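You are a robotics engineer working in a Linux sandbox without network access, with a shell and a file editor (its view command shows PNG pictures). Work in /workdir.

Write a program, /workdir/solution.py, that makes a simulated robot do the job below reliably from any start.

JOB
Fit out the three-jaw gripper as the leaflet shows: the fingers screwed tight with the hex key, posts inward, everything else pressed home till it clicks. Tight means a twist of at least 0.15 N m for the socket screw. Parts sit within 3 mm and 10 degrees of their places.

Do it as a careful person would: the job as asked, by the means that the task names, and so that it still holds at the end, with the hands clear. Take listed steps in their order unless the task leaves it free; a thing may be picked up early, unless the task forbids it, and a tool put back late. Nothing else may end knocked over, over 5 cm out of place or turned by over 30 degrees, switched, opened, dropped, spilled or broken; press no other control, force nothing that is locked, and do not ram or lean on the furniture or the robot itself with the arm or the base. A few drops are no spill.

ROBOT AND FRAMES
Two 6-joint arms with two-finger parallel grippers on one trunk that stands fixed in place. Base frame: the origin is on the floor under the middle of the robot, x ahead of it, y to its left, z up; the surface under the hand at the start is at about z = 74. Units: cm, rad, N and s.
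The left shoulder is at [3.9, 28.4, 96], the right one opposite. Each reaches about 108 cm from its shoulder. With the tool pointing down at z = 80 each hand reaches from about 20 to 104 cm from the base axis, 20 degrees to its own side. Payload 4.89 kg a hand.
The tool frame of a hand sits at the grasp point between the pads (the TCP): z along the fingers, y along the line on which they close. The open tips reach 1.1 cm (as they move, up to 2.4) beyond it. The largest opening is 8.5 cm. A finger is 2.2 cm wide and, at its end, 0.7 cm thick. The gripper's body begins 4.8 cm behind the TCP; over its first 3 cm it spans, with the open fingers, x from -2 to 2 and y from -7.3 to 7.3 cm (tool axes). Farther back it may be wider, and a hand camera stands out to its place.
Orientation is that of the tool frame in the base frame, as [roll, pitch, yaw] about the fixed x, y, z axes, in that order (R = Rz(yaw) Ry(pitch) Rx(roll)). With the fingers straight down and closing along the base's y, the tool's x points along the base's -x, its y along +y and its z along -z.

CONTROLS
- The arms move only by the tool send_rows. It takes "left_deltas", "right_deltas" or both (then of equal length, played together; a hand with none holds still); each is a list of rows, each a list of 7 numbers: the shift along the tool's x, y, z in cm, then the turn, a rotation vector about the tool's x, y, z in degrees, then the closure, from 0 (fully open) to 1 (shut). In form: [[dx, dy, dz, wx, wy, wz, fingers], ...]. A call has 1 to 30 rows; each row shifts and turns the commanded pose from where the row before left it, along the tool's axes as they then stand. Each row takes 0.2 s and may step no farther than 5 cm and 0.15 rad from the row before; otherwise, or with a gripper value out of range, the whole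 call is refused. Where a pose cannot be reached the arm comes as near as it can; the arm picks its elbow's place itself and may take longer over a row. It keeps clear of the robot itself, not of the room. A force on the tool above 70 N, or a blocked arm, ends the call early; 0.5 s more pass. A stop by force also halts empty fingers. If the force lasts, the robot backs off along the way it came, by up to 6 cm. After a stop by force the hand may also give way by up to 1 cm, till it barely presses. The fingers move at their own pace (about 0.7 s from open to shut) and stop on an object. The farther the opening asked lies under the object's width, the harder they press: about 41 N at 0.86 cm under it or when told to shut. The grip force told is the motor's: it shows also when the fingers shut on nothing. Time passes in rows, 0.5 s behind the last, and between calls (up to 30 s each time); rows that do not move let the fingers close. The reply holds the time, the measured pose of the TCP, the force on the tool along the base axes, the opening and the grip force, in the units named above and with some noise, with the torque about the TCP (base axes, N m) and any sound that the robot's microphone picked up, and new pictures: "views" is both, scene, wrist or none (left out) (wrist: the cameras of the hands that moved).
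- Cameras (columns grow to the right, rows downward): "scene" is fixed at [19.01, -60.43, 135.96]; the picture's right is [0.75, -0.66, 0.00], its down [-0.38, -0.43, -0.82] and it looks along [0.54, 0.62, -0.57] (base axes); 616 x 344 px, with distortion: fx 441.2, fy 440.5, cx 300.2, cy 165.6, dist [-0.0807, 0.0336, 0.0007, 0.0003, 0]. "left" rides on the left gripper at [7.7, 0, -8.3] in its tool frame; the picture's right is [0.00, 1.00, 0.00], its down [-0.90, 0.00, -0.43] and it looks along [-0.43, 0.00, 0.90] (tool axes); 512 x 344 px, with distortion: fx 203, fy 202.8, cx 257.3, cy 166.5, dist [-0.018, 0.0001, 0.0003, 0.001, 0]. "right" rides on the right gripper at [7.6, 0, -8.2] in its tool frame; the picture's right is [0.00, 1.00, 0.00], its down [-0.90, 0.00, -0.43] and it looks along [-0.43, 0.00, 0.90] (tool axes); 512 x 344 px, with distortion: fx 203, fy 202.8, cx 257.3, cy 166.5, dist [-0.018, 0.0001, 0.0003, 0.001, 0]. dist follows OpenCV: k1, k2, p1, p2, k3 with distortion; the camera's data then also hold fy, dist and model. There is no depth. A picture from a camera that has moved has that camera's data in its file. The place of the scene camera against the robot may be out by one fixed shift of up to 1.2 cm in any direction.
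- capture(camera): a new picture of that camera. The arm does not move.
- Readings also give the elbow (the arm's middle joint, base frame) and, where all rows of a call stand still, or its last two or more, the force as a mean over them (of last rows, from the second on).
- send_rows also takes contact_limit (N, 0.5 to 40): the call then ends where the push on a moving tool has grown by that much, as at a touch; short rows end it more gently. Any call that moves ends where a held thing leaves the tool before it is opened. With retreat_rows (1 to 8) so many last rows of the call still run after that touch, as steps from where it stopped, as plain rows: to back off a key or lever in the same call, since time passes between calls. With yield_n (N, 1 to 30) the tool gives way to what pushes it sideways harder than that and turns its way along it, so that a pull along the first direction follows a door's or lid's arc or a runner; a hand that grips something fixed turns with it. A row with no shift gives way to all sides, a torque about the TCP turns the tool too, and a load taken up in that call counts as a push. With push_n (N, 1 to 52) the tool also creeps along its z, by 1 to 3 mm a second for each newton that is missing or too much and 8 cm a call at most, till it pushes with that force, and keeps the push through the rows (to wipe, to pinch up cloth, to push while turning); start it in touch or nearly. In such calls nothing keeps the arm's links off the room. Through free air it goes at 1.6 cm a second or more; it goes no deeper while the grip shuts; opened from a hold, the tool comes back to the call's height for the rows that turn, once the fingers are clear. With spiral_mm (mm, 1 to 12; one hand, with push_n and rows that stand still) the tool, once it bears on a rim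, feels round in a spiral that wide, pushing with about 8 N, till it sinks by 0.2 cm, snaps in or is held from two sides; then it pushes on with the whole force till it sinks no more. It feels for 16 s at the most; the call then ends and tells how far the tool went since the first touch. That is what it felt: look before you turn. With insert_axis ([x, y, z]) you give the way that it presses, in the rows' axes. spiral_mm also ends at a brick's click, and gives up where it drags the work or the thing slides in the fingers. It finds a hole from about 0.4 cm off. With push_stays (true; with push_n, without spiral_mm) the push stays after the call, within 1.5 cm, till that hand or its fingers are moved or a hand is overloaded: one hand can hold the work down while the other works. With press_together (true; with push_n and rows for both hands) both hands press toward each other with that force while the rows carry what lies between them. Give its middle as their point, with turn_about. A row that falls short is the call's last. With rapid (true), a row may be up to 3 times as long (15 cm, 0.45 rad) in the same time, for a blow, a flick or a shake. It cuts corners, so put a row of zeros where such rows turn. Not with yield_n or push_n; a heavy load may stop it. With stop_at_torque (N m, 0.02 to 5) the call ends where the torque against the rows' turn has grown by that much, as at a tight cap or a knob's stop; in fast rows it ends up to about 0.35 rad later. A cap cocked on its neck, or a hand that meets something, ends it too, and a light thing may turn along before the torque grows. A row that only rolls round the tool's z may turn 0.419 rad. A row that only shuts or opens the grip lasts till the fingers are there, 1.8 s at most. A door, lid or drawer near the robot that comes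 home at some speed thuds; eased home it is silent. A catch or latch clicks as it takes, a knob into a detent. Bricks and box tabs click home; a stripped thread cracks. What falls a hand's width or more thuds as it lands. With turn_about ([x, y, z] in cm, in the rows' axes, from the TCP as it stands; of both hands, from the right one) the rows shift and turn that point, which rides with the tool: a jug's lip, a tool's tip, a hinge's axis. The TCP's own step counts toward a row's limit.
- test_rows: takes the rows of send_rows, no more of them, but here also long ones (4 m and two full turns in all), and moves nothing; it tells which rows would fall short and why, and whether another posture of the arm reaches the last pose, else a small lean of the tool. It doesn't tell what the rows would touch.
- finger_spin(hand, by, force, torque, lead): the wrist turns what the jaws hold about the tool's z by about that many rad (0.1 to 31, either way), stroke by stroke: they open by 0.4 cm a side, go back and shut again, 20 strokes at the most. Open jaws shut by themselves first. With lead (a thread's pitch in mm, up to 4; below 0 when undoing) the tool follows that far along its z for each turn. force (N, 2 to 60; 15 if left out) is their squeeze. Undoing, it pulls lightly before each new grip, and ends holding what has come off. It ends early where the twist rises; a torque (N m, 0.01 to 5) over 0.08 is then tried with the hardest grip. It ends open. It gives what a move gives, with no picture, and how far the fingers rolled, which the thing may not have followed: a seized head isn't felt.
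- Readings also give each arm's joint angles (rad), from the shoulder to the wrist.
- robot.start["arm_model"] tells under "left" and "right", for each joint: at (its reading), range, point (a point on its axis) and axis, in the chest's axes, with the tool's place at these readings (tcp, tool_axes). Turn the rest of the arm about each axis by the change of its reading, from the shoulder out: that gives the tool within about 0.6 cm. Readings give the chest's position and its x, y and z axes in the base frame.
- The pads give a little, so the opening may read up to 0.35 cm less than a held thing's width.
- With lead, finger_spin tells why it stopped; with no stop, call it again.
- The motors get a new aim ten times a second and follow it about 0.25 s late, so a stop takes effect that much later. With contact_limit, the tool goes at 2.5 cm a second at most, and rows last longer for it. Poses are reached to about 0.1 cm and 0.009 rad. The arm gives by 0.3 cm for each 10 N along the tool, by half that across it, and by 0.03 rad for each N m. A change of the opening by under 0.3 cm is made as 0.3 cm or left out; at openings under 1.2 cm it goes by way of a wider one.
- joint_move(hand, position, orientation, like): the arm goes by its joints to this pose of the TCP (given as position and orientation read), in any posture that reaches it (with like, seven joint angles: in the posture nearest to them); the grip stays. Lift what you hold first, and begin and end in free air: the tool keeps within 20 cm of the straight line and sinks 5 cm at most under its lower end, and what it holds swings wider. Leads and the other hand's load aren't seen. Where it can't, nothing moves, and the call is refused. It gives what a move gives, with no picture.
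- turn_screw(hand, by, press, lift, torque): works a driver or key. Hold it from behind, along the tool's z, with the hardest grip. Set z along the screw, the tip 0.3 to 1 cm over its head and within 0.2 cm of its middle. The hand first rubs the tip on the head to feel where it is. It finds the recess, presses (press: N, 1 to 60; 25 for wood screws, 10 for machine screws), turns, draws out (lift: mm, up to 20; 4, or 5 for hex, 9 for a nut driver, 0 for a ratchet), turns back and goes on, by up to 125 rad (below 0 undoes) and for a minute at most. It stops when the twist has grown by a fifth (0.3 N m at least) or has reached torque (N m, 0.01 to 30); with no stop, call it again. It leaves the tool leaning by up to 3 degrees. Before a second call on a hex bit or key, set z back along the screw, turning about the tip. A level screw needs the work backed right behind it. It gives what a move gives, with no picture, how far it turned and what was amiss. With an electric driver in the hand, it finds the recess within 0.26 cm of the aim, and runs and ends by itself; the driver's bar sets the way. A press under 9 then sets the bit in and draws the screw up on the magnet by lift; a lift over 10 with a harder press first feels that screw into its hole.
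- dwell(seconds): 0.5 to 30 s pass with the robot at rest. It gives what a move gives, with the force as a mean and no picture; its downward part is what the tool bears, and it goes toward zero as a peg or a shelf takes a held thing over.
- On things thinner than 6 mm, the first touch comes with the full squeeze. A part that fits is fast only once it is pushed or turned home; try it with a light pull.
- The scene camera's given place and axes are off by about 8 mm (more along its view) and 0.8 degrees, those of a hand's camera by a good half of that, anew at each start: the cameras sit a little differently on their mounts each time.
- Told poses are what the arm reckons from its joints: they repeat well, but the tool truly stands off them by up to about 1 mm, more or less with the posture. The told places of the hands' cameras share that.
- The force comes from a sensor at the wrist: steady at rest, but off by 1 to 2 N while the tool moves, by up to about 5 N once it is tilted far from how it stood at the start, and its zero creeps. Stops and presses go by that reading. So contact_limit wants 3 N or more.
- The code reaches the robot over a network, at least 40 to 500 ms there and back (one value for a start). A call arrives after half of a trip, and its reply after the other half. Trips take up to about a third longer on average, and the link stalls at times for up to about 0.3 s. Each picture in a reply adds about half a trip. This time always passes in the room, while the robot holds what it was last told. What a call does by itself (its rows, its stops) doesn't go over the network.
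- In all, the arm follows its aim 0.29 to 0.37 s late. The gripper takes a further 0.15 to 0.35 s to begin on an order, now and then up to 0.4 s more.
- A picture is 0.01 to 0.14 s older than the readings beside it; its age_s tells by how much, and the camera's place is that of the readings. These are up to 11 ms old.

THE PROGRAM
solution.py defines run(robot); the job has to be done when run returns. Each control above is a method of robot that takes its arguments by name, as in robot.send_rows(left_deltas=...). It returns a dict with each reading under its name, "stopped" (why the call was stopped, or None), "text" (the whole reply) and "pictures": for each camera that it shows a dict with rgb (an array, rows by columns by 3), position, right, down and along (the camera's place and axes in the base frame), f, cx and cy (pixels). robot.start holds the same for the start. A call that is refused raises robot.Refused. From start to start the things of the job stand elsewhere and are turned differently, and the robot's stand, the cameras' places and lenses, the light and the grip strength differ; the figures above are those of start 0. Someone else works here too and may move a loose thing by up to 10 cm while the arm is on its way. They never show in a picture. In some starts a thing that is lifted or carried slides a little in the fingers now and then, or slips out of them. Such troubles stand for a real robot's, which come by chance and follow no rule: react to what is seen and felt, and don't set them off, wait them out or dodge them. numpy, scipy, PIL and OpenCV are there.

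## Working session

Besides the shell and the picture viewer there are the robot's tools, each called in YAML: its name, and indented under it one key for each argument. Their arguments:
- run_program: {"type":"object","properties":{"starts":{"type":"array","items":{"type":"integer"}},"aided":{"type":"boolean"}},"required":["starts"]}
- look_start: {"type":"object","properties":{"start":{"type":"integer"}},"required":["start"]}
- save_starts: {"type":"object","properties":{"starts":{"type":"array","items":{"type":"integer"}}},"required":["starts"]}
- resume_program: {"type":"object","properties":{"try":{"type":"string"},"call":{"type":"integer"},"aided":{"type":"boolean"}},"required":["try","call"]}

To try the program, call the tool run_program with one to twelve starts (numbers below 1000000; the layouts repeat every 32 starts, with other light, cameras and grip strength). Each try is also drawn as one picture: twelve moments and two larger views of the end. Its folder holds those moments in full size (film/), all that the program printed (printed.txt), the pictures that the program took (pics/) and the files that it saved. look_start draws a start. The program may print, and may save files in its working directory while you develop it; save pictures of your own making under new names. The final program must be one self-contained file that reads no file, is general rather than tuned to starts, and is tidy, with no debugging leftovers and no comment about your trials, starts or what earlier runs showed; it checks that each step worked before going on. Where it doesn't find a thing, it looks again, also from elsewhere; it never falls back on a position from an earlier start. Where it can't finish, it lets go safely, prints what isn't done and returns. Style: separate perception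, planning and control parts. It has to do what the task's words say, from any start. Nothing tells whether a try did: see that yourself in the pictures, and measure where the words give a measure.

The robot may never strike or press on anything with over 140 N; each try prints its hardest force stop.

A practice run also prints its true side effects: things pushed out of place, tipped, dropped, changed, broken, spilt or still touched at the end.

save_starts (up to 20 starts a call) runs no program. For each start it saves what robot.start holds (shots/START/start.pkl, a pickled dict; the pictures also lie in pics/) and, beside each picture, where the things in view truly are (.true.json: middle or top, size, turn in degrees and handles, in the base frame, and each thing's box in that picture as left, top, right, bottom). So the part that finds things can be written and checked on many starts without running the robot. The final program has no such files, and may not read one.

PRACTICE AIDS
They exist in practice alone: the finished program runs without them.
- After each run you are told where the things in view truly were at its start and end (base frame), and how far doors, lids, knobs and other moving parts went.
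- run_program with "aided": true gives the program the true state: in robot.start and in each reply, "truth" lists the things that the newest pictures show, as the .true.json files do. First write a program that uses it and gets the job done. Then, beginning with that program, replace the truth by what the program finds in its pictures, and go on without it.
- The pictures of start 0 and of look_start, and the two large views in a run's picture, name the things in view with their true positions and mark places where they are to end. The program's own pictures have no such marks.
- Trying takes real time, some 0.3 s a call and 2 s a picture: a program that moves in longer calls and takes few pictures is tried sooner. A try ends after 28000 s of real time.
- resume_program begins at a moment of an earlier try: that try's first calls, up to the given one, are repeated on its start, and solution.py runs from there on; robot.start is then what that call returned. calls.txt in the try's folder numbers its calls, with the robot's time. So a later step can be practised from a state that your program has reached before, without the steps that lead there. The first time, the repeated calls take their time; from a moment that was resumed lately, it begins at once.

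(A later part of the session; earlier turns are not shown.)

```bash
cd /workdir; cat src/a_base.py
```

```text
"""Fits out the three-jaw gripper as its leaflet shows.

Lengths are in cm, angles in degrees, forces in N. The parts of this file:
geometry and models, perception, planning, control, and the job itself.
"""
import itertools
from contextlib import suppress
from dataclasses import dataclass, field
from functools import cache

import cv2
import numpy as np
from scipy import ndimage
from scipy.optimize import least_squares
from scipy.spatial.transform import Rotation

# ======================================================================
# Geometry
# ======================================================================

X, Y, UP = np.eye(3)
DOWN = np.diag([-1.0, 1.0, -1.0])
SIDE = {"left": 1, "right": -1}
OTHER = {"left": "right", "right": "left"}


class Failed(Exception):
    """A step that did not work."""


def vec(*values):
    return np.array(values, float)


def norm(v):
    return np.linalg.norm(v, axis=-1)


def unit(v):
    return v / (norm(v)[..., None] + 1e-12)


def wrap(angle):
    return (angle + 180) % 360 - 180


def turn(axis, angle=1.0):
    return Rotation.from_rotvec(np.radians(angle) * np.asarray(axis, float)).as_matrix()


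def turn_vector(R):
    return np.degrees(Rotation.from_matrix(R).as_rotvec())


def swing(a, b):
    """The turn vector that takes one direction to another by the shortest way."""
    return unit(np.cross(a, b)) * np.degrees(np.arccos(np.clip(a @ b, -1, 1)))


def tilt_of(v):
    return np.degrees(np.arccos(np.clip(v[..., 2], -1, 1)))


def heading(v):
    return float(np.degrees(np.arctan2(v[1], v[0])))


def towards(angle):
    return turn(UP, angle)[:, 0]


def tool(yaw=0.0, pitch=0.0, roll=0.0):
    """Fingers down, the camera looking along yaw; pitch swings the fingers that way."""
    return turn(UP, yaw) @ turn(Y, -pitch) @ turn(X, roll) @ DOWN


class Pose:
    def __init__(self, p=(0, 0, 0), R=None):
        self.p = np.array(p, float)
        self.R = np.eye(3) if R is None else R

    def __matmul__(self, other):
        if isinstance(other, Pose):
            return Pose(self.R @ other.p + self.p, self.R @ other.R)
        return np.asarray(other, float) @ self.R.T + self.p

    def inverse(self):
        return Pose(-self.p @ self.R, self.R.T)

    def local(self, points):
        return (points - self.p) @ self.R

    def shifted(self, shift):
        return Pose(self.p + shift, self.R)

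    def ahead(self, distance):
        return self.shifted(self.R[:, 2] * distance)

    def at_height(self, z):
        return Pose([*self.p[:2], z], self.R)


def is_near(a, b, distance, angle):
    return norm(a.p - b.p) < distance and norm(turn_vector(a.R.T @ b.R)) < angle


def ring(radius, z, count, centre=(0, 0)):
    a = np.arange(count) * 2 * np.pi / count
    return np.c_[centre[0] + radius * np.cos(a), centre[1] + radius * np.sin(a), np.full(count, z)]


class Solid:
    """A box, or a cylinder about its own z."""

    def __init__(self, pose, half, is_round=False):
        self.pose, self.half, self.is_round = pose, np.array(half, float), is_round

    def placed(self, pose):
        return Solid(pose @ self.pose, self.half, self.is_round)

    def distance(self, points):
        q = np.abs(self.pose.local(points))
        if self.is_round:
            d = np.stack([np.hypot(q[..., 0], q[..., 1]), q[..., 2]], -1) - self.half[1:]
        else:
            d = q - self.half
        return norm(np.maximum(d, 0)) + np.minimum(d.max(-1), 0)

    def face(self, way):
        """The flat face that looks most nearly this way; None if that is a cylinder's round side."""
        local = way @ self.pose.R
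        axis = np.eye(3)[np.abs(local).argmax()]
        if self.is_round and not axis[2]:
            return None
        return Solid(self.pose @ Pose(axis * self.half * np.sign(local)), self.half * (1 - axis), self.is_round)

    def corners(self):
        if self.is_round:
            return self.pose @ (np.vstack([ring(1, -1, 24), ring(1, 1, 24)]) * self.half)
        return self.pose @ (np.array(list(itertools.product((-1, 1), repeat=3))) * self.half)

    def skin(self, spacing):
        """Points all over the surface."""
        ticks = [np.linspace(-1, 1, int(np.ceil(2 * h / spacing)) + 1) for h in self.half]
        q = np.stack(np.meshgrid(*ticks), -1).reshape(-1, 3)
        q = q[np.abs(q).max(1) == 1]
        if self.is_round:
            q[:, :2] = unit(q[:, :2]) * np.abs(q[:, :2]).max(1, keepdims=True)
        return self.pose @ (q * self.half)


def box(x0, x1, y0, y1, z0, z1):
    low, high = vec(x0, y0, z0), vec(x1, y1, z1)
    return Solid(Pose((low + high) / 2), np.abs(high - low) / 2)


def rod(radius, z0, z1, x=0.0, y=0.0):
    return Solid(Pose([x, y, (z0 + z1) / 2]), [radius, radius, abs(z1 - z0) / 2], True)


def placed(solids, pose):
    return [s.placed(pose) for s in solids]


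def clearance(solids, points):
    return np.min([s.distance(points) for s in solids], axis=0)


# ======================================================================
# Models: the fixture (origin on the table under its hub), the parts and the hand
# ======================================================================

TABLE = 74.0
JAWS = [Pose(R=turn(UP, angle)) for angle in (0, 120, 240)]
JAW_TOP, PORT_TOP, PLATE_TOP = 7.4, 4.0, 0.8
PIN_RADIUS, SCREW_RADIUS = 4.5, 6.1
OPEN_PORT, SHUT_PORT = vec(-7.93, 2.4, PORT_TOP), vec(-7.93, -2.4, PORT_TOP)

PLATE = box(-10.5, 7.2, -8, 8, 0, PLATE_TOP)
TRAYS = [box(-2.7, 5.7, 15.1, 27.9, 0, 1.6), box(-11.3, -7.7, 19.15, 28.35, 0, 1.3)]
BODY = rod(6.2, 0, 6.0)
PORT_BLOCK = box(-10.2, -6.2, -4.8, 4.8, 0, PORT_TOP)
JAW_BARS = [box(1.8, 7.2, -1.1, 1.1, 6.0, JAW_TOP).placed(jaw) for jaw in JAWS]
TOWER = [BODY, PORT_BLOCK, box(-6.3, -5, -2, 2, 0, 3.5), rod(1.4, 0, JAW_TOP), *JAW_BARS]
NOOK = box(-6.2, -4.4, -4.6, 4.6, 0, 1.2)
BOLTS = [rod(0.6, 0, 1.2, x, y) for x in (-9.3, 6) for y in (-6.9, 6.9)]
SOCKETS = [rod(0.25, 1.1, 1.2, *bolt.pose.p[:2]) for bolt in BOLTS]
FIXTURE = [PLATE, *TRAYS, *TOWER]

TRAY_HOLES = [rod(0.7, 1.5, 1.6, 1.5 + x, 21.5 + y) for x in (-2.2, 2.2) for y in (-4.2, 0, 4.2)] + [
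    rod(0.7, 1.2, 1.3, -9.5, 23.75 + y) for y in (-2.76, 2.76)]


# A posture is how far a part's z is tipped from the vertical, and how the part is turned about that z.
UPRIGHT, LYING, INVERTED = (0, 0), (90, 0), (180, 0)


def attitude(posture):
    return turn(Y, posture[0]) @ turn(UP, posture[1])


@dataclass(eq=False)
class Kind:
    """A part's shape about its middle, with z up as it is mounted."""
    name: str
    pieces: list            # (solid, material), stacked along z; a solid without thickness is a hole's mouth
    postures: list          # the ways it comes to rest; it can be put to use from the first

    @property
    def lies(self):
        return self.postures[0] != UPRIGHT

    @property
    def solids(self):
        return [solid for solid, _ in self.pieces if solid.half[2] > 0]

    @property
    def is_round(self):
        return all(solid.is_round for solid in self.solids)

    @property
    def half_length(self):
        return max(s.pose.p[2] + s.half[2] for s in self.solids)

    def radius(self, z):
        return np.max([s.half[1] * (np.abs(z - s.pose.p[2]) <= s.half[2] + 1e-6) for s in self.solids], axis=0)

    def tipped(self, up):
        """How far it is from the posture in which it is of use, given the vertical in its own frame."""
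        if self.lies and self.is_round:
            return np.abs(tilt_of(up) - 90)
        return tilt_of(np.abs(up) @ attitude(self.postures[0]).T if self.lies else up)

    def centre(self, material=None):
        """The centre of its volume, or of its pieces of one material."""
        solids = [solid for solid, made_of in self.pieces if material in (None, made_of)]
        volumes = [solid.half.prod() * (np.pi / 4 if solid.is_round else 1) for solid in solids]
        return np.average([solid.pose.p for solid in solids], axis=0, weights=volumes)


def coupling(colour):
    return Kind(colour + " coupling", [(rod(0.5, -1.8, -0.6), "steel"), (rod(0.8, -0.6, 0.2), "steel"),
                                       (rod(0.8, 0.2, 1.8), colour)], [LYING, INVERTED, UPRIGHT])


POST, SCREW_HOLE, BAR_TOP = -1.7, 1.6, -1.15
BLUE, RED = coupling("blue"), coupling("red")
PUSHER = Kind("pusher", [(rod(0.8, -1.7, -0.5), "amber"), (rod(1.2, -0.5, 1.7), "amber")], [LYING, INVERTED, UPRIGHT])
PIN = Kind("pin", [(rod(0.5, -1.35, 1.35), "steel")], [LYING, UPRIGHT])
SCREW = Kind("screw", [(rod(0.39, -1.45, 0.65), "black"), (rod(0.65, 0.65, 1.45), "black")], [LYING, INVERTED])
PAD = Kind("pad", [(rod(0.9, -0.95, 0.95), "amber")], [UPRIGHT, LYING])
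FINGER = Kind("finger", [(box(-2.6, 2.6, -1, 1, -2.3, BAR_TOP), "steel"),
                         (rod(0.5, BAR_TOP, BAR_TOP), "black"), (rod(0.42, BAR_TOP, BAR_TOP, SCREW_HOLE), "black"),
                         (rod(0.8, BAR_TOP, 1.1, POST), "steel"), (rod(0.5, 1.1, 2.3, POST), "steel")],
              [UPRIGHT, (90, 90), (90, -90), (90, 180)])
KEY = Kind("key", [(box(-3.15, 3.15, -0.95, 0.95, 3.4, 5), "yellow")], [UPRIGHT])
LOOSE_KEY = Kind("loose key", [*KEY.pieces, (rod(0.35, -5, 3.4), "black")], [(90, 90), (70, 0), INVERTED])
HOLDER = Kind("key holder", [(box(-2.8, 2.8, -2.8, 2.8, -2.25, 2.25), "grey")], [UPRIGHT])
KEY_TIP, KEY_HEIGHT = vec(0, 0, -5), 5.5
KEY_STAND = [LOOSE_KEY.solids[1], HOLDER.solids[0].placed(Pose((HOLDER.half_length - KEY_HEIGHT) * UP))]

# Where the parts' middles come to be; a screw's place is where it rests before it is turned.
PLACES = {BLUE: [Pose(OPEN_PORT + 0.6 * UP)], RED: [Pose(SHUT_PORT + 0.6 * UP)], PUSHER: [Pose(7.9 * UP)],
          PIN: [jaw @ Pose([PIN_RADIUS, 0, 7.3]) for jaw in JAWS],
          FINGER: [jaw @ Pose([PIN_RADIUS, 0, 9.7]) for jaw in JAWS],
          SCREW: [jaw @ Pose([SCREW_RADIUS, 0, 8.7]) for jaw in JAWS],
          PAD: [jaw @ Pose([PIN_RADIUS + POST, 0, 11.6]) for jaw in JAWS]}

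FULL_GAP = 8.5
CAMERA_MOUNT = Pose([7.65, 0, -8.25], turn(Y, -25.45) @ turn(UP, 90))


def tip_reach(gap):
    """How far the fingertips stand beyond the TCP."""
    return float(np.interp(gap, [0, 2, 3.4, 6, FULL_GAP], [2.4, 2.4, 2.32, 1.88, 1.1]))


def hand_solids(gap):
    """Four finger pieces, then the linkages, the body and the camera, in the tool frame."""
    tip, face = tip_reach(gap), gap / 2
    fingers, links = [], []
    for s in (1, -1):
        fingers += [box(-1.1, 1.1, s * face, s * (face + 0.75), tip - 3.8, tip),
                    box(-1.1, 1.1, s * (face + 0.6), s * (face + 1.5), tip - 4, tip - 0.7)]
        links += [box(-1.8, 1.8, s * (face + 0.3), s * (face + 3.3), tip - 6.3, tip - 3.8),
                  box(-2, 2, s * 1.5, s * (6.5 + gap / 10), -10, -4.2)]
    return [*fingers, *links, box(-2, 2, -4, 4, -8, -4.8), rod(4.3, -18, -7.8),
            box(4, 11, -2.6, 2.6, -14.5, -7)]
```

```bash
cd /workdir; sed -n 1,330p src/b_see.py
```

```text
# ======================================================================
# Perception
# ======================================================================

class View:
    """A hand camera's picture, with the tool pose at which it was taken."""

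    def __init__(self, picture, hand, tool_pose, mount, gap):
        self.hand, self.tool, self.mount, self.gap = hand, tool_pose, mount, gap
        self.rgb = picture["rgb"].astype(np.float32)
        self.focal = vec(picture["f"], picture.get("fy", picture["f"]))
        self.centre = vec(picture["cx"], picture["cy"])
        self.dist = vec(*picture.get("dist", [0] * 5))
        self.shape = self.rgb.shape[:2]

    @property
    def camera(self):
        return self.tool @ self.mount

    def project(self, points, camera=None):
        c = (camera or self.camera).local(points)
        depth = np.maximum(c[..., 2], 0.3)
        x, y = c[..., 0] / depth, c[..., 1] / depth
        r2 = np.minimum(x * x + y * y, 4)
        k1, k2, p1, p2 = self.dist[:4]
        k = 1 + k1 * r2 + k2 * r2 * r2
        x_, y_ = np.clip(x, -2, 2), np.clip(y, -2, 2)
        return np.stack([x * k + 2 * p1 * x_ * y_ + p2 * (r2 + 2 * x_ * x_),
                         y * k + 2 * p2 * x_ * y_ + p1 * (r2 + 2 * y_ * y_)], -1) * self.focal + self.centre

    def on_plane(self, pixels, z):
        """Where the rays through these pixels meet a level plane."""
        xy = (np.asarray(pixels, float) - self.centre) / self.focal
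        ideal = xy
        for _ in range(2):
            r2 = (ideal ** 2).sum(-1, keepdims=True)
            ideal = xy / (1 + self.dist[0] * r2 + self.dist[1] * r2 * r2)
        camera = self.camera
        rays = np.concatenate([ideal, np.ones_like(ideal[..., :1])], -1) @ camera.R.T
        return camera.p + rays * ((z - camera.p[2]) / np.minimum(rays[..., 2], -1e-3))[..., None]

    def ground(self):
        return self.on_plane(np.stack(np.indices(self.shape)[::-1], -1), TABLE)

    def cover(self, solids, grow=0):
        """The pixels that these solids cover."""
        mask = np.zeros(self.shape, np.uint8)
        camera = self.camera
        for solid in solids:
            points = solid.corners()
            if camera.local(points)[:, 2].min() < 1:
                points = solid.skin(solid.half.max() / 4)
                points = points[camera.local(points)[:, 2] > 0.5]
            if len(points) > 2:
                hull = cv2.convexHull(np.round(self.project(points) * 16).astype(np.int32))
                cv2.fillConvexPoly(mask, hull, 1, shift=4)
        if grow:
            mask = cv2.dilate(mask, cv2.getStructuringElement(cv2.MORPH_ELLIPSE, (2 * grow + 1,) * 2))
        return mask > 0

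    def own_hand(self, grow=4):
        return self.cover(placed(hand_solids(self.gap)[:-1], self.tool), grow)

    def colour(self, blur):
        """Brightness, warmth (red over blue) and greenness, all as logarithms."""
        r, g, b = np.moveaxis(np.log(cv2.GaussianBlur(self.rgb, (0, 0), blur) + 4), -1, 0)
        return np.dstack([(r + g + b) / 3, r - b, g - (r + b) / 2])


def sample(image, pixels, outside=0.0):
    """Bilinear samples of an image at (column, row) places."""
    flat = np.asarray(pixels, np.float32).reshape(-1, 2)
    count = len(flat)
    flat = np.pad(flat, ((0, -count % 1024), (0, 0))).reshape(-1, 1024, 2)
    values = cv2.remap(image.astype(np.float32), flat, None, cv2.INTER_LINEAR,
                       borderMode=cv2.BORDER_CONSTANT, borderValue=(outside,) * 4)
    return values.reshape(-1, *image.shape[2:])[:count].reshape(*pixels.shape[:-1], *image.shape[2:])


def grid(xs, ys, z=0.0):
    return np.array([(x, y, z) for x in xs for y in ys], float)


def table_colour(colour, usable):
    """The commonest warm colour among the usable pixels."""
    pixels = colour[usable][::3]
    pixels = pixels[pixels[:, 1] > 0.12]
    if len(pixels) < 200:
        raise Failed("the table is not in view")
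    mode = np.median(pixels, axis=0)
    for _ in range(4):
        distance = norm((pixels - mode) / vec(0.5, 0.1, 0.04))
        mode = np.median(pixels[distance <= np.median(distance)], axis=0)
    return mode


def find_fixture(views):
    """The fixture's rough pose, by its pattern of dark, steel and bare table."""
    around = grid(np.arange(-13, 10, 1.5), np.arange(-11, 31, 1.5))
    apart = clearance(FIXTURE, around)
    tops = lambda solids: np.vstack([p[p[:, 2] > p[:, 2].max() - 0.01] for p in (
        Solid(s.pose, s.half - vec(0.5, 0.5, 0), s.is_round).skin(1.3) for s in solids)])
    dark = tops([BODY, *TRAYS])
    pattern = [dark[clearance(TOWER[3:], dark) > 0.8], tops([PORT_BLOCK, *JAW_BARS]),
               around[(apart > 1) & (apart < 3)]]
    evidence = []
    for view in views:
        colour, ground, free = view.colour(1.0), view.ground(), ~view.own_hand(12)
        table = table_colour(colour, free & (np.abs(ground[..., 1]) < 45) & (norm(ground[..., :2]) < 100))
        light, warmth = colour[..., 0] - table[0], colour[..., 1] / table[1]
        grey = np.clip(3 - 4.5 * warmth, -1, 1)
        maps = [np.minimum(grey, np.clip(-4 * light, -1, 1)), np.minimum(grey, np.clip(4 * light + 1, -1, 1)), -grey]
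        evidence.append([m * free for m in maps])

    def best_of(places, yaws):
        scores = np.zeros((len(yaws), len(places)))
        for row, yaw in zip(scores, yaws):
            for view, maps in zip(views, evidence):
                for points, image in zip(pattern, maps):
                    row += sample(image, view.project(places[:, None] + points @ turn(UP, yaw).T)).mean(1)
        i, j = np.unravel_index(scores.argmax(), scores.shape)
        return Pose(places[j], turn(UP, yaws[i]))

    pose = best_of(grid(np.arange(32, 92, 1.5), np.arange(-24, 24.1, 1.5), TABLE), [-12, 0, 12])
    near = np.arange(-2, 2.1, 0.4)
    return best_of(pose.p + grid(near, near), heading(pose.R[:, 0]) + np.arange(-8, 9, 2))


def fixture_edges():
    """Points on the fixture's sharpest edges, each with the way to the bright side of it."""
    def rim(centre, radius, count, bright_outside=True):
        points = ring(radius, centre[2], count, centre)
        return points, unit(points - centre) * (1 if bright_outside else -1)

    def border(solid, spacing):
        points, inward = [], []
        for axis, sign in itertools.product((0, 1), (1, -1)):
            for along in np.arange(0.4 - solid.half[1 - axis], solid.half[1 - axis] - 0.3, spacing):
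                q = solid.half * sign * np.eye(3)[axis] + along * np.eye(3)[1 - axis] + solid.half * UP
                points.append(solid.pose @ q)
                inward.append(-sign * solid.pose.R[:, axis])
        return np.array(points), np.array(inward)

    edges = [border(bar, 0.45) for bar in JAW_BARS] + [border(PORT_BLOCK, 0.55)]
    edges += [rim(UP * JAW_TOP, 1.4, 20, False), rim(UP * JAW_TOP, 0.85, 16)]
    for jaw in JAWS:
        edges += [rim(jaw @ vec(PIN_RADIUS, 0, JAW_TOP), 0.52, 12), rim(jaw @ vec(SCREW_RADIUS, 0, JAW_TOP), 0.38, 8)]
    return [np.vstack(column) for column in zip(*edges)]


def hidden(solids, points, eye):
    """Which points these solids hide from the eye."""
    steps = np.arange(0.4, 9, 0.4)[:, None, None]
    return clearance(solids, points + steps * unit(eye - points)).min(0) < -0.05


def find_edges(view, image, points, across, reach):
    """Searches across each model edge for the steepest rise of the image; gives pixels, normals and rises."""
    pixels = view.project(points)
    along = unit(view.project(points + 0.02 * np.cross(across, UP)) - pixels)
    normal = np.c_[-along[:, 1], along[:, 0]]
    normal *= np.sign((normal * (view.project(points + 0.02 * across) - pixels)).sum(1))[:, None]
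    offsets = np.arange(-reach - 0.75, reach + 0.76, 0.25)
    profile = sample(image, pixels[:, None] + offsets[:, None] * normal[:, None], np.nan)
    rise = np.nan_to_num(profile[:, 6:] - profile[:, :-6])
    peak, rows = np.clip(rise.argmax(1), 1, rise.shape[1] - 2), np.arange(len(rise))
    before, top, after = (rise[rows, peak + k] for k in (-1, 0, 1))
    between = np.clip(0.5 * (before - after) / np.minimum(before - 2 * top + after, -1e-6), -1, 1)
    found = pixels + (offsets[3:-3][peak] + 0.25 * between)[:, None] * normal
    return found, normal, np.where((top >= before) & (top >= after), top, 0)


def fit_edges(views, fixture):
    """Fits one hand's camera mount and the fixture's pose, as that hand reckons it, to its views.

    Gives the share of edges that fit, the fixture's pose and the mount."""
    points, across = fixture_edges()
    mount = views[0].mount
    mount.p, mount.R = CAMERA_MOUNT.p, CAMERA_MOUNT.R
    greys = [cv2.GaussianBlur(view.rgb.mean(2), (0, 0), 0.6) for view in views]
    usable = []
    for view in views:
        world = fixture @ points
        blocked = sample(view.own_hand(14), view.project(world), 1) > 0
        usable.append(~blocked & ~hidden(placed(TOWER, fixture), world, view.camera.p))
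    state, rough = np.zeros(11), fixture
    spread = vec(0.5, 0.5, 0.5, 0.3, 0.3, 0.3, 2, 2, 0.05, 3, 0.5)

    def poses(s):
        return CAMERA_MOUNT @ Pose(s[:3], turn(s[3:6])), rough @ Pose(s[6:9], turn(UP, s[9]))

    for reach, farthest in ((14, 22), (10, 22), (6, 22), (3, 22), (5, 60), (3.5, 60), (2.5, 60), (2, 60), (2, 60)):
        matches = []
        for view, grey, use in zip(views, greys, usable):
            found, normal, rise = find_edges(view, grey, fixture @ points[use], across[use] @ fixture.R.T, reach)
            good = (rise > 0.05 * np.median(grey)) & (norm(view.camera.p - fixture @ (UP * JAW_TOP)) < farthest)
            matches.append((points[use][good], found[good], normal[good]))

        def misfit(s):
            camera, frame = poses(s)
            errors = [((view.project(frame @ model, view.tool @ camera) - found) * normal).sum(1) + s[10]
                      for view, (model, found, normal) in zip(views, matches)]
            return np.concatenate([*errors, np.tile(0.1 * s / spread, 4), np.tile(3 * s[8], 100)])

        state = least_squares(misfit, state, loss="cauchy", f_scale=max(0.35, reach / 6), max_nfev=8).x
        camera, fixture = poses(state)
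        mount.p, mount.R = camera.p, camera.R
    fitting = np.abs(misfit(state)[:sum(len(model) for model, _, _ in matches)]) < 0.8
    return fitting.sum() / max(1, sum(use.sum() for use in usable)), fixture, camera


def calibrate(views, rough):
    """Corrects a hand's camera mount in place, trying all round the fixture's rough pose; gives the exact pose."""
    fits = [fit_edges(views, rough.shifted(shift)) for shift in [0, *ring(1, 0, 6)]]
    share, fixture, camera = max(fits, key=lambda fit: fit[0])
    if share < 0.65:
        raise Failed("the gripper's body was not made out")
    views[0].mount.p, views[0].mount.R = camera.p, camera.R
    return fixture


@dataclass(eq=False)
class Part:
    kind: Kind
    pose: Pose
    quality: float = 0.0    # how plainly it shows, up to about 0.6
    posture: tuple = UPRIGHT
    looks: list = field(default_factory=list)

    @property
    def solids(self):
        return placed(self.kind.solids + (KEY_STAND if self.kind is KEY else []), self.pose)

    @property
    def plain(self):
        return self.quality > (0.1 if self.kind in (PIN, SCREW) else 0.22)

    @property
    def usable(self):
        """Whether it rests in the posture from which it can be put to use."""
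        return self.posture == self.kind.postures[0]

    @property
    def axis(self):
        return self.pose.R[:, 2]

    def reverse(self):
        """Takes the part to be the other way round."""
        if self.kind is KEY:
            self.pose = self.pose @ Pose(R=turn(UP, 180))
        else:
            self.pose, self.posture = self.pose @ Pose(R=turn(X, 180)), (180 - self.posture[0], 0)


def sharpness(ray):
    """How much a view from that far and that steep is worth; 1 from 25 cm straight above."""
    return (25 * np.maximum(ray[..., 2], 0) / (ray ** 2).sum(-1)) ** 3


def plan_view(views, images, points):
    """The mean of what the views show at these points, and the weight behind it; NaN pixels do not count."""
    total, weight = np.zeros(points.shape[:-1]), np.zeros(points.shape[:-1])
    for view, image in zip(views, images):
        seen = sample(image, view.project(points), np.nan)
        w = np.isfinite(seen) * sharpness(view.camera.p - points)
        total += w * np.nan_to_num(seen)
        weight += w
    return total / (weight + 1e-6), weight


class Bench:
    """What stands fast: the fixture, the table's edges, the leaflet, and what has been mounted so far."""

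    def __init__(self, fixtures, views):
        self.fixtures = fixtures
        self.frame = Pose(np.mean([f.p for f in fixtures.values()], axis=0), fixtures["left"].R)
        self.mounted, self.parts = [], []
        self.key = None             # the key as it last stood in its holder
        self.disturbed = False      # whether parts may have fallen into other postures
        bare, paper = [], []
        for view in views:
            colour, free = view.colour(1.0), ~view.own_hand() & ~view.cover(placed(FIXTURE, self.frame))
            near = norm(self.frame.local(view.ground()) / vec(20, 45, 1)) < 1
            light, warmth, green = np.moveaxis(colour - table_colour(colour, free & near), -1, 0)
            bare.append(np.where(free, (np.abs(warmth) < 0.14) & (np.abs(green) < 0.05), np.nan))
            paper.append(np.where(free, (warmth < -0.15) & (light > 0.25), np.nan))
        self.front = -self.table_end(views, bare, -X, 15, np.arange(-35, 36, 2.0))
        self.back = self.table_end(views, bare, X, 10, np.r_[32:46:1.0, -46:-32:1.0], share=0.6)
        self.left = self.table_end(views, bare, Y, 35, np.arange(-10, 16, 1.0))
        self.right = -self.table_end(views, bare, -Y, 35, np.arange(-15, 11, 1.0))
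        self.leaflet = self.find_leaflet(views, paper)

    def table_end(self, views, bare, way, start, across, share=0.5):
        """How far the bare table goes from the hub in one direction."""
        steps = np.arange(start, 80, 0.5)
        points = steps[:, None, None] * way + across[:, None] * np.cross(UP, way)
        seen = plan_view(views, bare, self.frame @ points)[0].mean(1)
        return steps[np.argmax(ndimage.maximum_filter1d(seen, 5, origin=-2) < share)]

    def find_leaflet(self, views, paper):
        """The leaflet as a leaning slab on a foot, placed by the white rim along its lower edge."""
        def contrast(poses, inside, outside):
            points = np.array([pose @ np.vstack([inside, outside]) for pose in poses])
            seen = plan_view(views, paper, self.frame @ points)[0]
            return poses[np.argmax(seen[:, :len(inside)].mean(1) - seen[:, len(inside):].mean(1))]

        along = np.arange(-15, 16, 1.5)
        edge = contrast([Pose([x, 0, 0], turn(UP, yaw)) for x in np.arange(9, 30, 0.25) for yaw in range(-16, 17)],
                        grid([0.3, 0.7], along), grid([-0.3, -1], along))
        edge = contrast([edge @ Pose([0, y, 0]) for y in np.arange(-12, 12.1, 0.5)],
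                        grid([0.3, 0.7], [-20.5, -19, -17, 17, 19, 20.5]),
                        grid([0.3, 0.7], [-25, -23, -22, 22, 23, 25]))
        slab = box(0, 33, -21.5, 21.5, -0.8, 0.3).placed(Pose(R=turn(Y, -55)))
        return placed([slab, box(-0.2, 20, -22, 22, 0, 0.6)], self.frame @ edge)

    def floor(self, points):
        """The height of what a part would lie on: the table, the base plate or a tray."""
        local = self.frame.local(points)
        height = np.zeros(local.shape[:-1])
        for solid in (PLATE, *TRAYS):
            over = (np.abs(local - solid.pose.p) < solid.half)[..., :2].all(-1)
            height[over] = 2 * solid.half[2]
        return TABLE + height

    def loose(self, kind):
        """The loose parts of a kind, the plainest first."""
        return sorted((part for part in self.parts if part.kind is kind), key=lambda part: -part.quality)
```

```bash
cd /workdir; sed -n 331,647p src/b_see.py
```

```text
    def near_fixture(self, point, margin=2.0):
        return clearance(FIXTURE, self.frame.local(point)) < margin

    def room(self):
        """The table, the wall at its left, the stores behind, and the leaflet."""
        return [*placed([box(self.front, 80, self.right, self.left, -10, 0),
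                         box(-90, 80, self.left + 1.5, self.left + 20, -10, 150),
                         box(self.back, 80, self.right, self.left, 0, 13),
                         box(self.back + 13, 80, self.right, self.left, 0, 60)], self.frame),
                *self.leaflet]

    def obstacles(self, but=None):
        things = [part for part in self.mounted + self.parts if part is not but]
        return [*self.room(), *placed(FIXTURE, self.frame), self.key.solids[-1], *(s for t in things for s in t.solids)]


def smooth_over(image, weight, sigma):
    """A blur that draws only on the weighted pixels."""
    size = image.shape[1::-1]
    stack = cv2.resize(np.dstack([image * weight[..., None], weight]).astype(np.float32), None,
                       fx=0.25, fy=0.25, interpolation=cv2.INTER_AREA)
    stack = cv2.GaussianBlur(stack, (0, 0), sigma / 4) + 0.01 * cv2.GaussianBlur(stack, (0, 0), sigma)
    stack = cv2.resize(stack, size)
    return stack[..., :-1] / (stack[..., -1:] + 1e-6)


def ramp(value, none, full):
    return np.clip((value - none) / (full - none), 0, 1)


class Look:
    """A view turned into maps of how much each pixel looks like each material, NaN where it cannot tell."""

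    def __init__(self, view, bench):
        self.view, frame = view, bench.fixtures[view.hand]
        colour = view.colour(0.6)
        ground = frame.local(view.ground())
        scale = view.focal[0] / (view.camera.p[2] - TABLE)
        low = placed([PLATE, *TRAYS], frame)
        lids = [solid.face(UP) for solid in low]
        on_table = ((ground[..., 0] > bench.front + 0.7) & (ground[..., 0] < bench.back - 3)
                    & (ground[..., 1] > bench.right + 1.5) & (ground[..., 1] < bench.left - 1.5))
        self.clear = ~view.own_hand() & ~view.cover(bench.leaflet, 2)
        tall = placed([*TOWER, NOOK], frame) + [s for part in bench.mounted for s in part.solids]
        free = self.clear & on_table & ~view.cover(tall, 2)
        table = free & ~view.cover(low, 2)
        plate = free & view.cover(lids, 2) & ~view.cover(placed(SOCKETS + TRAY_HOLES, frame), 1)
        plate &= ~ndimage.binary_dilation(view.cover(low) & ~view.cover(lids))

        usual = table_colour(colour, table)
        off = np.abs(colour - usual)
        plain = table & (off[..., 1] < 0.16) & (off[..., 2] < 0.06)
        for _ in range(2):
            base = smooth_over(colour, plain, 2.2 * scale)
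            off = np.abs(colour - base)
            plain = table & (off[..., 0] < 0.3) & (off[..., 1] < 0.09) & (off[..., 2] < 0.05)
        light, warmth, green = np.moveaxis(colour - np.where(table[..., None], base, usual), -1, 0)
        dark = np.maximum(ramp(light, -0.5, -1.3), ramp(warmth, -0.06, -0.22) * ramp(light, 0.2, -0.2))
        pale = ramp(warmth, -0.04, -0.3) * ramp(light, -0.7, -0.35)
        bare = plate & ~view.cover(placed(BOLTS, frame), 1)
        if bare.sum() > 50:
            shade = self.plate_shade(colour[..., 0], bare & view.cover(lids), frame, scale)
            dark = np.where(plate, ramp(shade, -0.03, -0.6), dark)
            pale = np.where(plate, ramp(shade, 0.15, 0.7) * ramp(warmth, -0.12, -0.25), pale)
        tinted = np.maximum(ramp(warmth, -0.6, -0.9), ramp(np.abs(green), 0.1, 0.2))
        yellow = ramp(green, 0.1, 0.5)
        self.maps = {name: np.where(where, value, np.nan).astype(np.float32) for name, value, where in (
            ("black", dark * (1 - ramp(warmth, 0.15, 0.4)) * (1 - tinted), table | plate),
            ("steel", pale * (1 - tinted), table | bare),
            ("grey", ramp(warmth, -0.1, -0.35), table),
            ("blue", ramp(warmth, -0.45, -1.1), free),
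            ("red", ramp(green, -0.05, -0.35), free),
            ("amber", ramp(warmth, 0.08, 0.6) * ramp(green, 0.0, 0.05), free),
            ("yellow", yellow * ramp(green - 0.3 * warmth, -0.02, 0.05), self.clear))}

    def plate_shade(self, light, plate, frame, scale):
        """Brightness against the bare plate, which darkens toward the foot of the gripper's body."""
        points = frame.local(self.view.on_plane(np.argwhere(plate)[:, ::-1], TABLE + PLATE_TOP))
        shadow = np.zeros_like(light)
        shadow[plate] = np.exp(-np.maximum(clearance(TOWER[:2], points), 0) / 1.2)
        plain, depth = plate, 0.0
        for _ in range(4):
            smooth = smooth_over(np.dstack([light, shadow]), plain, 2 * scale)
            a, b = light - smooth[..., 0], shadow - smooth[..., 1]
            depth = np.clip((a * b)[plain].sum() / ((b * b)[plain].sum() + 1), -1.5, 0)
            shade = a - depth * b
            plain = plate & (np.abs(shade) < max(0.12, np.quantile(np.abs(shade[plate]), 0.7)))
        return shade

    def hide(self, part):
        """Takes a part that is accounted for out of the maps."""
        covered = self.view.cover(part.solids, 2)
        for image in self.maps.values():
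            image[covered] = np.nan


@cache
def appearance(kind, posture):
    """The pieces to draw. Of steel only upper faces and lying rods are pale; the rest mirrors the table."""
    pieces = []
    for solid, material in kind.pieces:
        top = solid.face(attitude(posture)[2]) if material == "steel" else None
        level = solid.pose.p[2]
        pieces += [(solid, None, level), (top, material, level)] if top else [(solid, material, level)]
    return pieces


class Outline:
    """Scores poses of a part in one look, by how much more of its materials lies inside its outline than around it."""
    RIM = 0.45

    def __init__(self, look, kind, posture, near):
        self.look, self.camera = look, look.view.camera
        solids, materials, self.levels = zip(*appearance(kind, posture))
        corners = [solid.corners() for solid in solids]
        self.corners, self.splits = np.vstack(corners), np.cumsum([len(c) for c in corners])[:-1]
        names = sorted(set(filter(None, materials)))
        self.labels = [names.index(material) + 2 if material else 0 for material in materials]
        self.per_cm = look.view.focal[0] / max(self.camera.local(near)[2], 3)
        self.fine = int(np.clip(round(28 / self.per_cm), 1, 2 if kind is LOOSE_KEY else 4))
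        self.per_cm *= self.fine

        reach = norm(self.corners).max() + (5 if kind is LOOSE_KEY else 2)
        pixels = look.view.project(near + reach * unit(np.array(list(itertools.product((-1, 0, 1), repeat=3)))))
        size = look.view.shape[::-1]
        self.low = np.clip(np.floor(pixels.min(0)), 0, vec(*size) - 4).astype(int)
        high = np.clip(np.ceil(pixels.max(0)), self.low + 4, size).astype(int)
        maps = {name: look.maps[name][self.low[1]:high[1], self.low[0]:high[0]] for name in names}
        around = np.max([m for name, m in maps.items() if name != "black" or len(maps) == 1], axis=0)
        self.layers = [cv2.resize(np.dstack([np.nan_to_num(m), np.isfinite(m)]).astype(np.float32), None,
                                  fx=self.fine, fy=self.fine) for m in (around, *maps.values())]

    def measure(self, pose):
        """The score and the area that was seen, both in square cm."""
        pixels = (self.look.view.project(pose @ self.corners, self.camera) - self.low + 0.5) * self.fine - 0.5
        rim = max(1, round(self.RIM * self.per_cm))
        size = vec(*self.layers[0].shape[1::-1])
        low = np.clip(pixels.min(0) - rim - 1, 0, size - 1).astype(int)
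        high = np.clip(pixels.max(0) + rim + 2, low + 1, size).astype(int)
        hulls = [cv2.convexHull(h) for h in np.split(np.round((pixels - low) * 16).astype(np.int32), self.splits)]
        image = np.zeros((high - low)[::-1], np.uint8)
        cv2.polylines(image, hulls, True, 1, 2 * rim, shift=4)
        for i in np.argsort(-np.abs(vec(*self.levels) - pose.local(self.camera.p)[2]), kind="stable"):
            cv2.fillConvexPoly(image, hulls[i], self.labels[i], shift=4)
        sums = []
        for label, layer in enumerate(self.layers, 1):
            mask = (image == label).view(np.uint8)
            mean = cv2.mean(layer[low[1]:high[1], low[0]:high[0]], mask)[:2]
            sums.append(vec(*mean) * cv2.countNonZero(mask) / self.per_cm ** 2)
        around, (evidence, area) = sums[0], np.sum(sums[1:], axis=0)
        return evidence - area * (0.2 + (around[0] + 0.15) / (around[1] + 0.3)), area


def rate(part, looks):
    """A part's score over these looks; sets its quality."""
    outlines = [Outline(look, part.kind, part.posture, part.pose @ part.kind.centre()) for look in looks]
    score, area = np.sum([outline.measure(part.pose) for outline in outlines] + [(0, 1)], axis=0)
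    part.quality = score / area
    return score


def climb(score, start, steps, rounds):
    """Maximises a score by steps along each axis that are halved when none helps."""
    best, top = np.array(start, float), score(np.array(start, float))
    for halving in range(rounds):
        for _ in range(8):
            before = top
            for move in np.diag(steps) / 2 ** halving:
                for sign in (1, -1):
                    value = score(best + sign * move)
                    if value > top:
                        best, top = best + sign * move, value
                        break
            if top == before:
                break
    return best, top


@cache
def underside(kind, posture):
    """Places along a part in this posture, how far it reaches below its middle there, and where it balances."""
    R = attitude(posture)
    points = np.vstack([solid.skin(0.1) for solid in kind.solids]) @ R.T
    points = points[np.argsort(points[:, 2])]
    lowest = points[np.unique(np.round(points[:, 0] / 0.15), return_index=True)[1]]
    return lowest[:, 0], -lowest[:, 2], (R @ kind.centre())[0]


def resting(kind, posture, bench, x, y, yaw, lift=0.0, tilt=0.0):
    """The pose in which a part comes to rest there; a tipped part's head points along yaw."""
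    if posture == UPRIGHT:
        above = KEY_HEIGHT if kind is KEY else kind.half_length
        return Pose([x, y, bench.floor(vec(x, y, 0)) + above + lift], turn(UP, yaw))
    along, below, balance = underside(kind, posture)
    props = bench.floor(vec(x, y, 0) + along[:, None] * towards(yaw)) + below
    slopes = np.linspace(-0.7, 0.7, 71)
    heights = (props - slopes[:, None] * along).max(1)
    i = np.argmin(heights + slopes * balance)
    tilt += np.degrees(np.arctan(slopes[i]))
    return Pose([x, y, heights[i] + lift], turn(UP, yaw) @ attitude((posture[0] - tilt, posture[1])))


def fit_posture(kind, posture, near, level, looks, bench):
    """The pose that fits the best of the looks best, for a part in one posture with this level of it near a point."""
    def start_at(yaw):
        return [*(near - level * turn(UP, yaw) @ attitude(posture)[:, 2])[:2], yaw]

    guess = resting(kind, posture, bench, *start_at(0))
    outlines = [Outline(look, kind, posture, vec(*near[:2], (guess @ kind.centre())[2])) for look in looks]
    worth = np.array([o.measure(guess)[1] * sharpness(o.camera.p - guess.p) for o in outlines])
    outlines = [outlines[i] for i in np.argsort(-worth)[:6] if worth[i] > 0.1 * worth.max()]
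    may_lean = posture[0] == 90 and bench.near_fixture(near, 3)
    tower = placed(TOWER[:2], bench.frame)
    spine = np.linspace(0.6 if kind is SCREW else -1, 1, 5)[:, None] * UP * kind.half_length  # a shank may slip under

    def score(state, count=6):
        pose = resting(kind, posture, bench, *state)
        value = sum(o.measure(pose)[0] for o in outlines[:count])
        if may_lean:
            value -= 10 * max(0, 0.25 - clearance(tower, pose @ spine).min())
        return value

    def rough(state):
        return score(state, 3)

    yaws = [0] if kind.is_round and posture[0] != 90 else range(0, 360, 20)
    states = [climb(rough, start, [0.4, 0.4, 12], 3)[0] for start in sorted(map(start_at, yaws), key=rough)[-2:]]
    if len(yaws) > 1:
        states.append(climb(rough, max(states, key=score) + vec(0, 0, 180), [0.4, 0.4, 12], 3)[0])
    state = climb(score, max(states, key=score), [0.12, 0.12, 3], 3)[0]
    if may_lean and len(outlines) > 2:
        state = climb(lambda s: score(s) - 0.1 * len(outlines) * (abs(s[3]) + abs(s[4]) / 40),
                      [*state, 0, 0], [0.16, 0.16, 4, 0.2, 8], 3)[0]
    return Part(kind, resting(kind, posture, bench, *state), 0.0, posture, [o.look for o in outlines])


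def likelihood(part):
    """A weight for a part's posture. The key's handle looks alike in all of them, so there the shaft decides."""
    if part.kind is LOOSE_KEY:
        views, images = [look.view for look in part.looks], [look.maps["black"] for look in part.looks]
        return 0.6 + plan_view(views, images, part.pose @ np.linspace(KEY_TIP, UP, 12))[0].mean()
    return 1.0 if part.usable else 0.91 if part.kind is PAD else 0.95


def fit_part(kind, near, level, looks, bench):
    """The part of this kind near a point, in its usual posture unless several looks show another."""
    postures = kind.postures if bench.disturbed and len(looks) > 1 else kind.postures[:1]
    fits = [fit_posture(kind, posture, near, level, looks, bench) for posture in postures]
    looks = [look for look in looks if any(look in fit.looks for fit in fits)]
    return max(fits, key=lambda fit: rate(fit, looks) * likelihood(fit))


def find_bore(pad):
    """Puts a pad the right way round, by the dark middle that its open end shows."""
    reversed_ = 0.0
    for look, end in itertools.product(pad.looks, (1, -1)):
        z = end * PAD.half_length
        ray = look.view.camera.p - pad.pose @ (z * UP)
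        red = np.where(look.clear, look.view.rgb[..., 0] + 4, np.nan)
        rim, middle = (sample(red, look.view.project(pad.pose @ ring(r, z, 12)), np.nan).mean() for r in (0.7, 0.2))
        facing = max(end * unit(ray) @ pad.axis - 0.2, 0) * sharpness(ray)
        reversed_ += end * facing * np.nan_to_num(np.log(rim / middle) - 0.15)
    if reversed_ > 0:
        pad.reverse()


def spots(material, height, looks, bench, count):
    """The places where the looks together show most of a material."""
    xs, ys = np.arange(bench.front, bench.back, 0.25), np.arange(bench.right, bench.left, 0.25)
    points = bench.frame @ grid(xs, ys).reshape(len(xs), len(ys), 3)
    points[..., 2] = bench.floor(points) + height
    seen, weight = plan_view([look.view for look in looks], [look.maps[material] for look in looks], points)
    seen = ndimage.gaussian_filter(seen * weight / (weight + 0.15), 2.2)
    found = []
    while len(found) < count and seen.max() > 0.06:
        peak = points[np.unravel_index(seen.argmax(), seen.shape)]
        blob = (norm(points - peak) < 3) & (seen > 0.5 * seen.max())
        pieces = ndimage.label(blob)[0]
        blob = pieces == pieces.flat[seen.argmax()]
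        found.append(np.average(points[blob], axis=0, weights=seen[blob]))
        seen[ndimage.binary_dilation(blob, iterations=3)] = 0
    return found


def find_parts(looks, bench, wanted):
    """Finds up to the wanted number of each kind, the plainest kinds first; each find hides its pixels."""
    parts = []
    for material, heights in (("yellow", {KEY: 10, LOOSE_KEY: 1.5}), ("grey", {HOLDER: 4}), ("blue", {BLUE: 0.9}),
                              ("red", {RED: 0.9}), ("amber", {PAD: 1.2, PUSHER: 1.2}), ("steel", {FINGER: 1.3}),
                              ("steel", {PIN: 0.6}), ("black", {SCREW: 0.55})):
        count = sum(wanted.get(kind, 0) for kind in heights) + 4
        fits = [fit_part(kind, near, kind.centre(material)[2], looks, bench) for kind, height in heights.items()
                if wanted.get(kind) for near in spots(material, height, looks, bench, count)]
        for part in sorted(fits, key=lambda part: -part.quality * likelihood(part)):
            rate(part, part.looks)
            if part.plain and sum(p.kind is part.kind for p in parts) < wanted[part.kind]:
                parts.append(part)
                if part.kind is PAD and bench.disturbed:
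                    find_bore(part)
                for look in looks:
                    look.hide(part)
    return parts


def find_key_tip(view, length):
    """The tip of the held key in the tool frame, given how far it reaches; None if it does not show.

    Against the bare table the shaft is a dark stub beyond the handle."""
    xs, ys = np.arange(-1.5, 2.2, 0.02), np.arange(-1.6, 1.6, 0.02)
    red = sample(view.rgb[..., 0], view.project(view.tool @ grid(xs, ys, length).reshape(len(xs), len(ys), 3)))
    dark = np.clip(1 - red / np.median(red[xs > 1.5]), 0, 1)
    depth = ndimage.gaussian_filter(dark, 3)[:, np.abs(ys) < 0.8].max(1)
    if depth.max() < 0.45:
        return None
    end = np.flatnonzero(depth > depth.max() / 2)[-1]
    across = np.maximum(dark[max(end - 25, 0):end - 5].mean(0) - 0.25, 0)
    return vec(xs[end] - 0.2, np.average(ys, weights=across + 1e-6), length)
```

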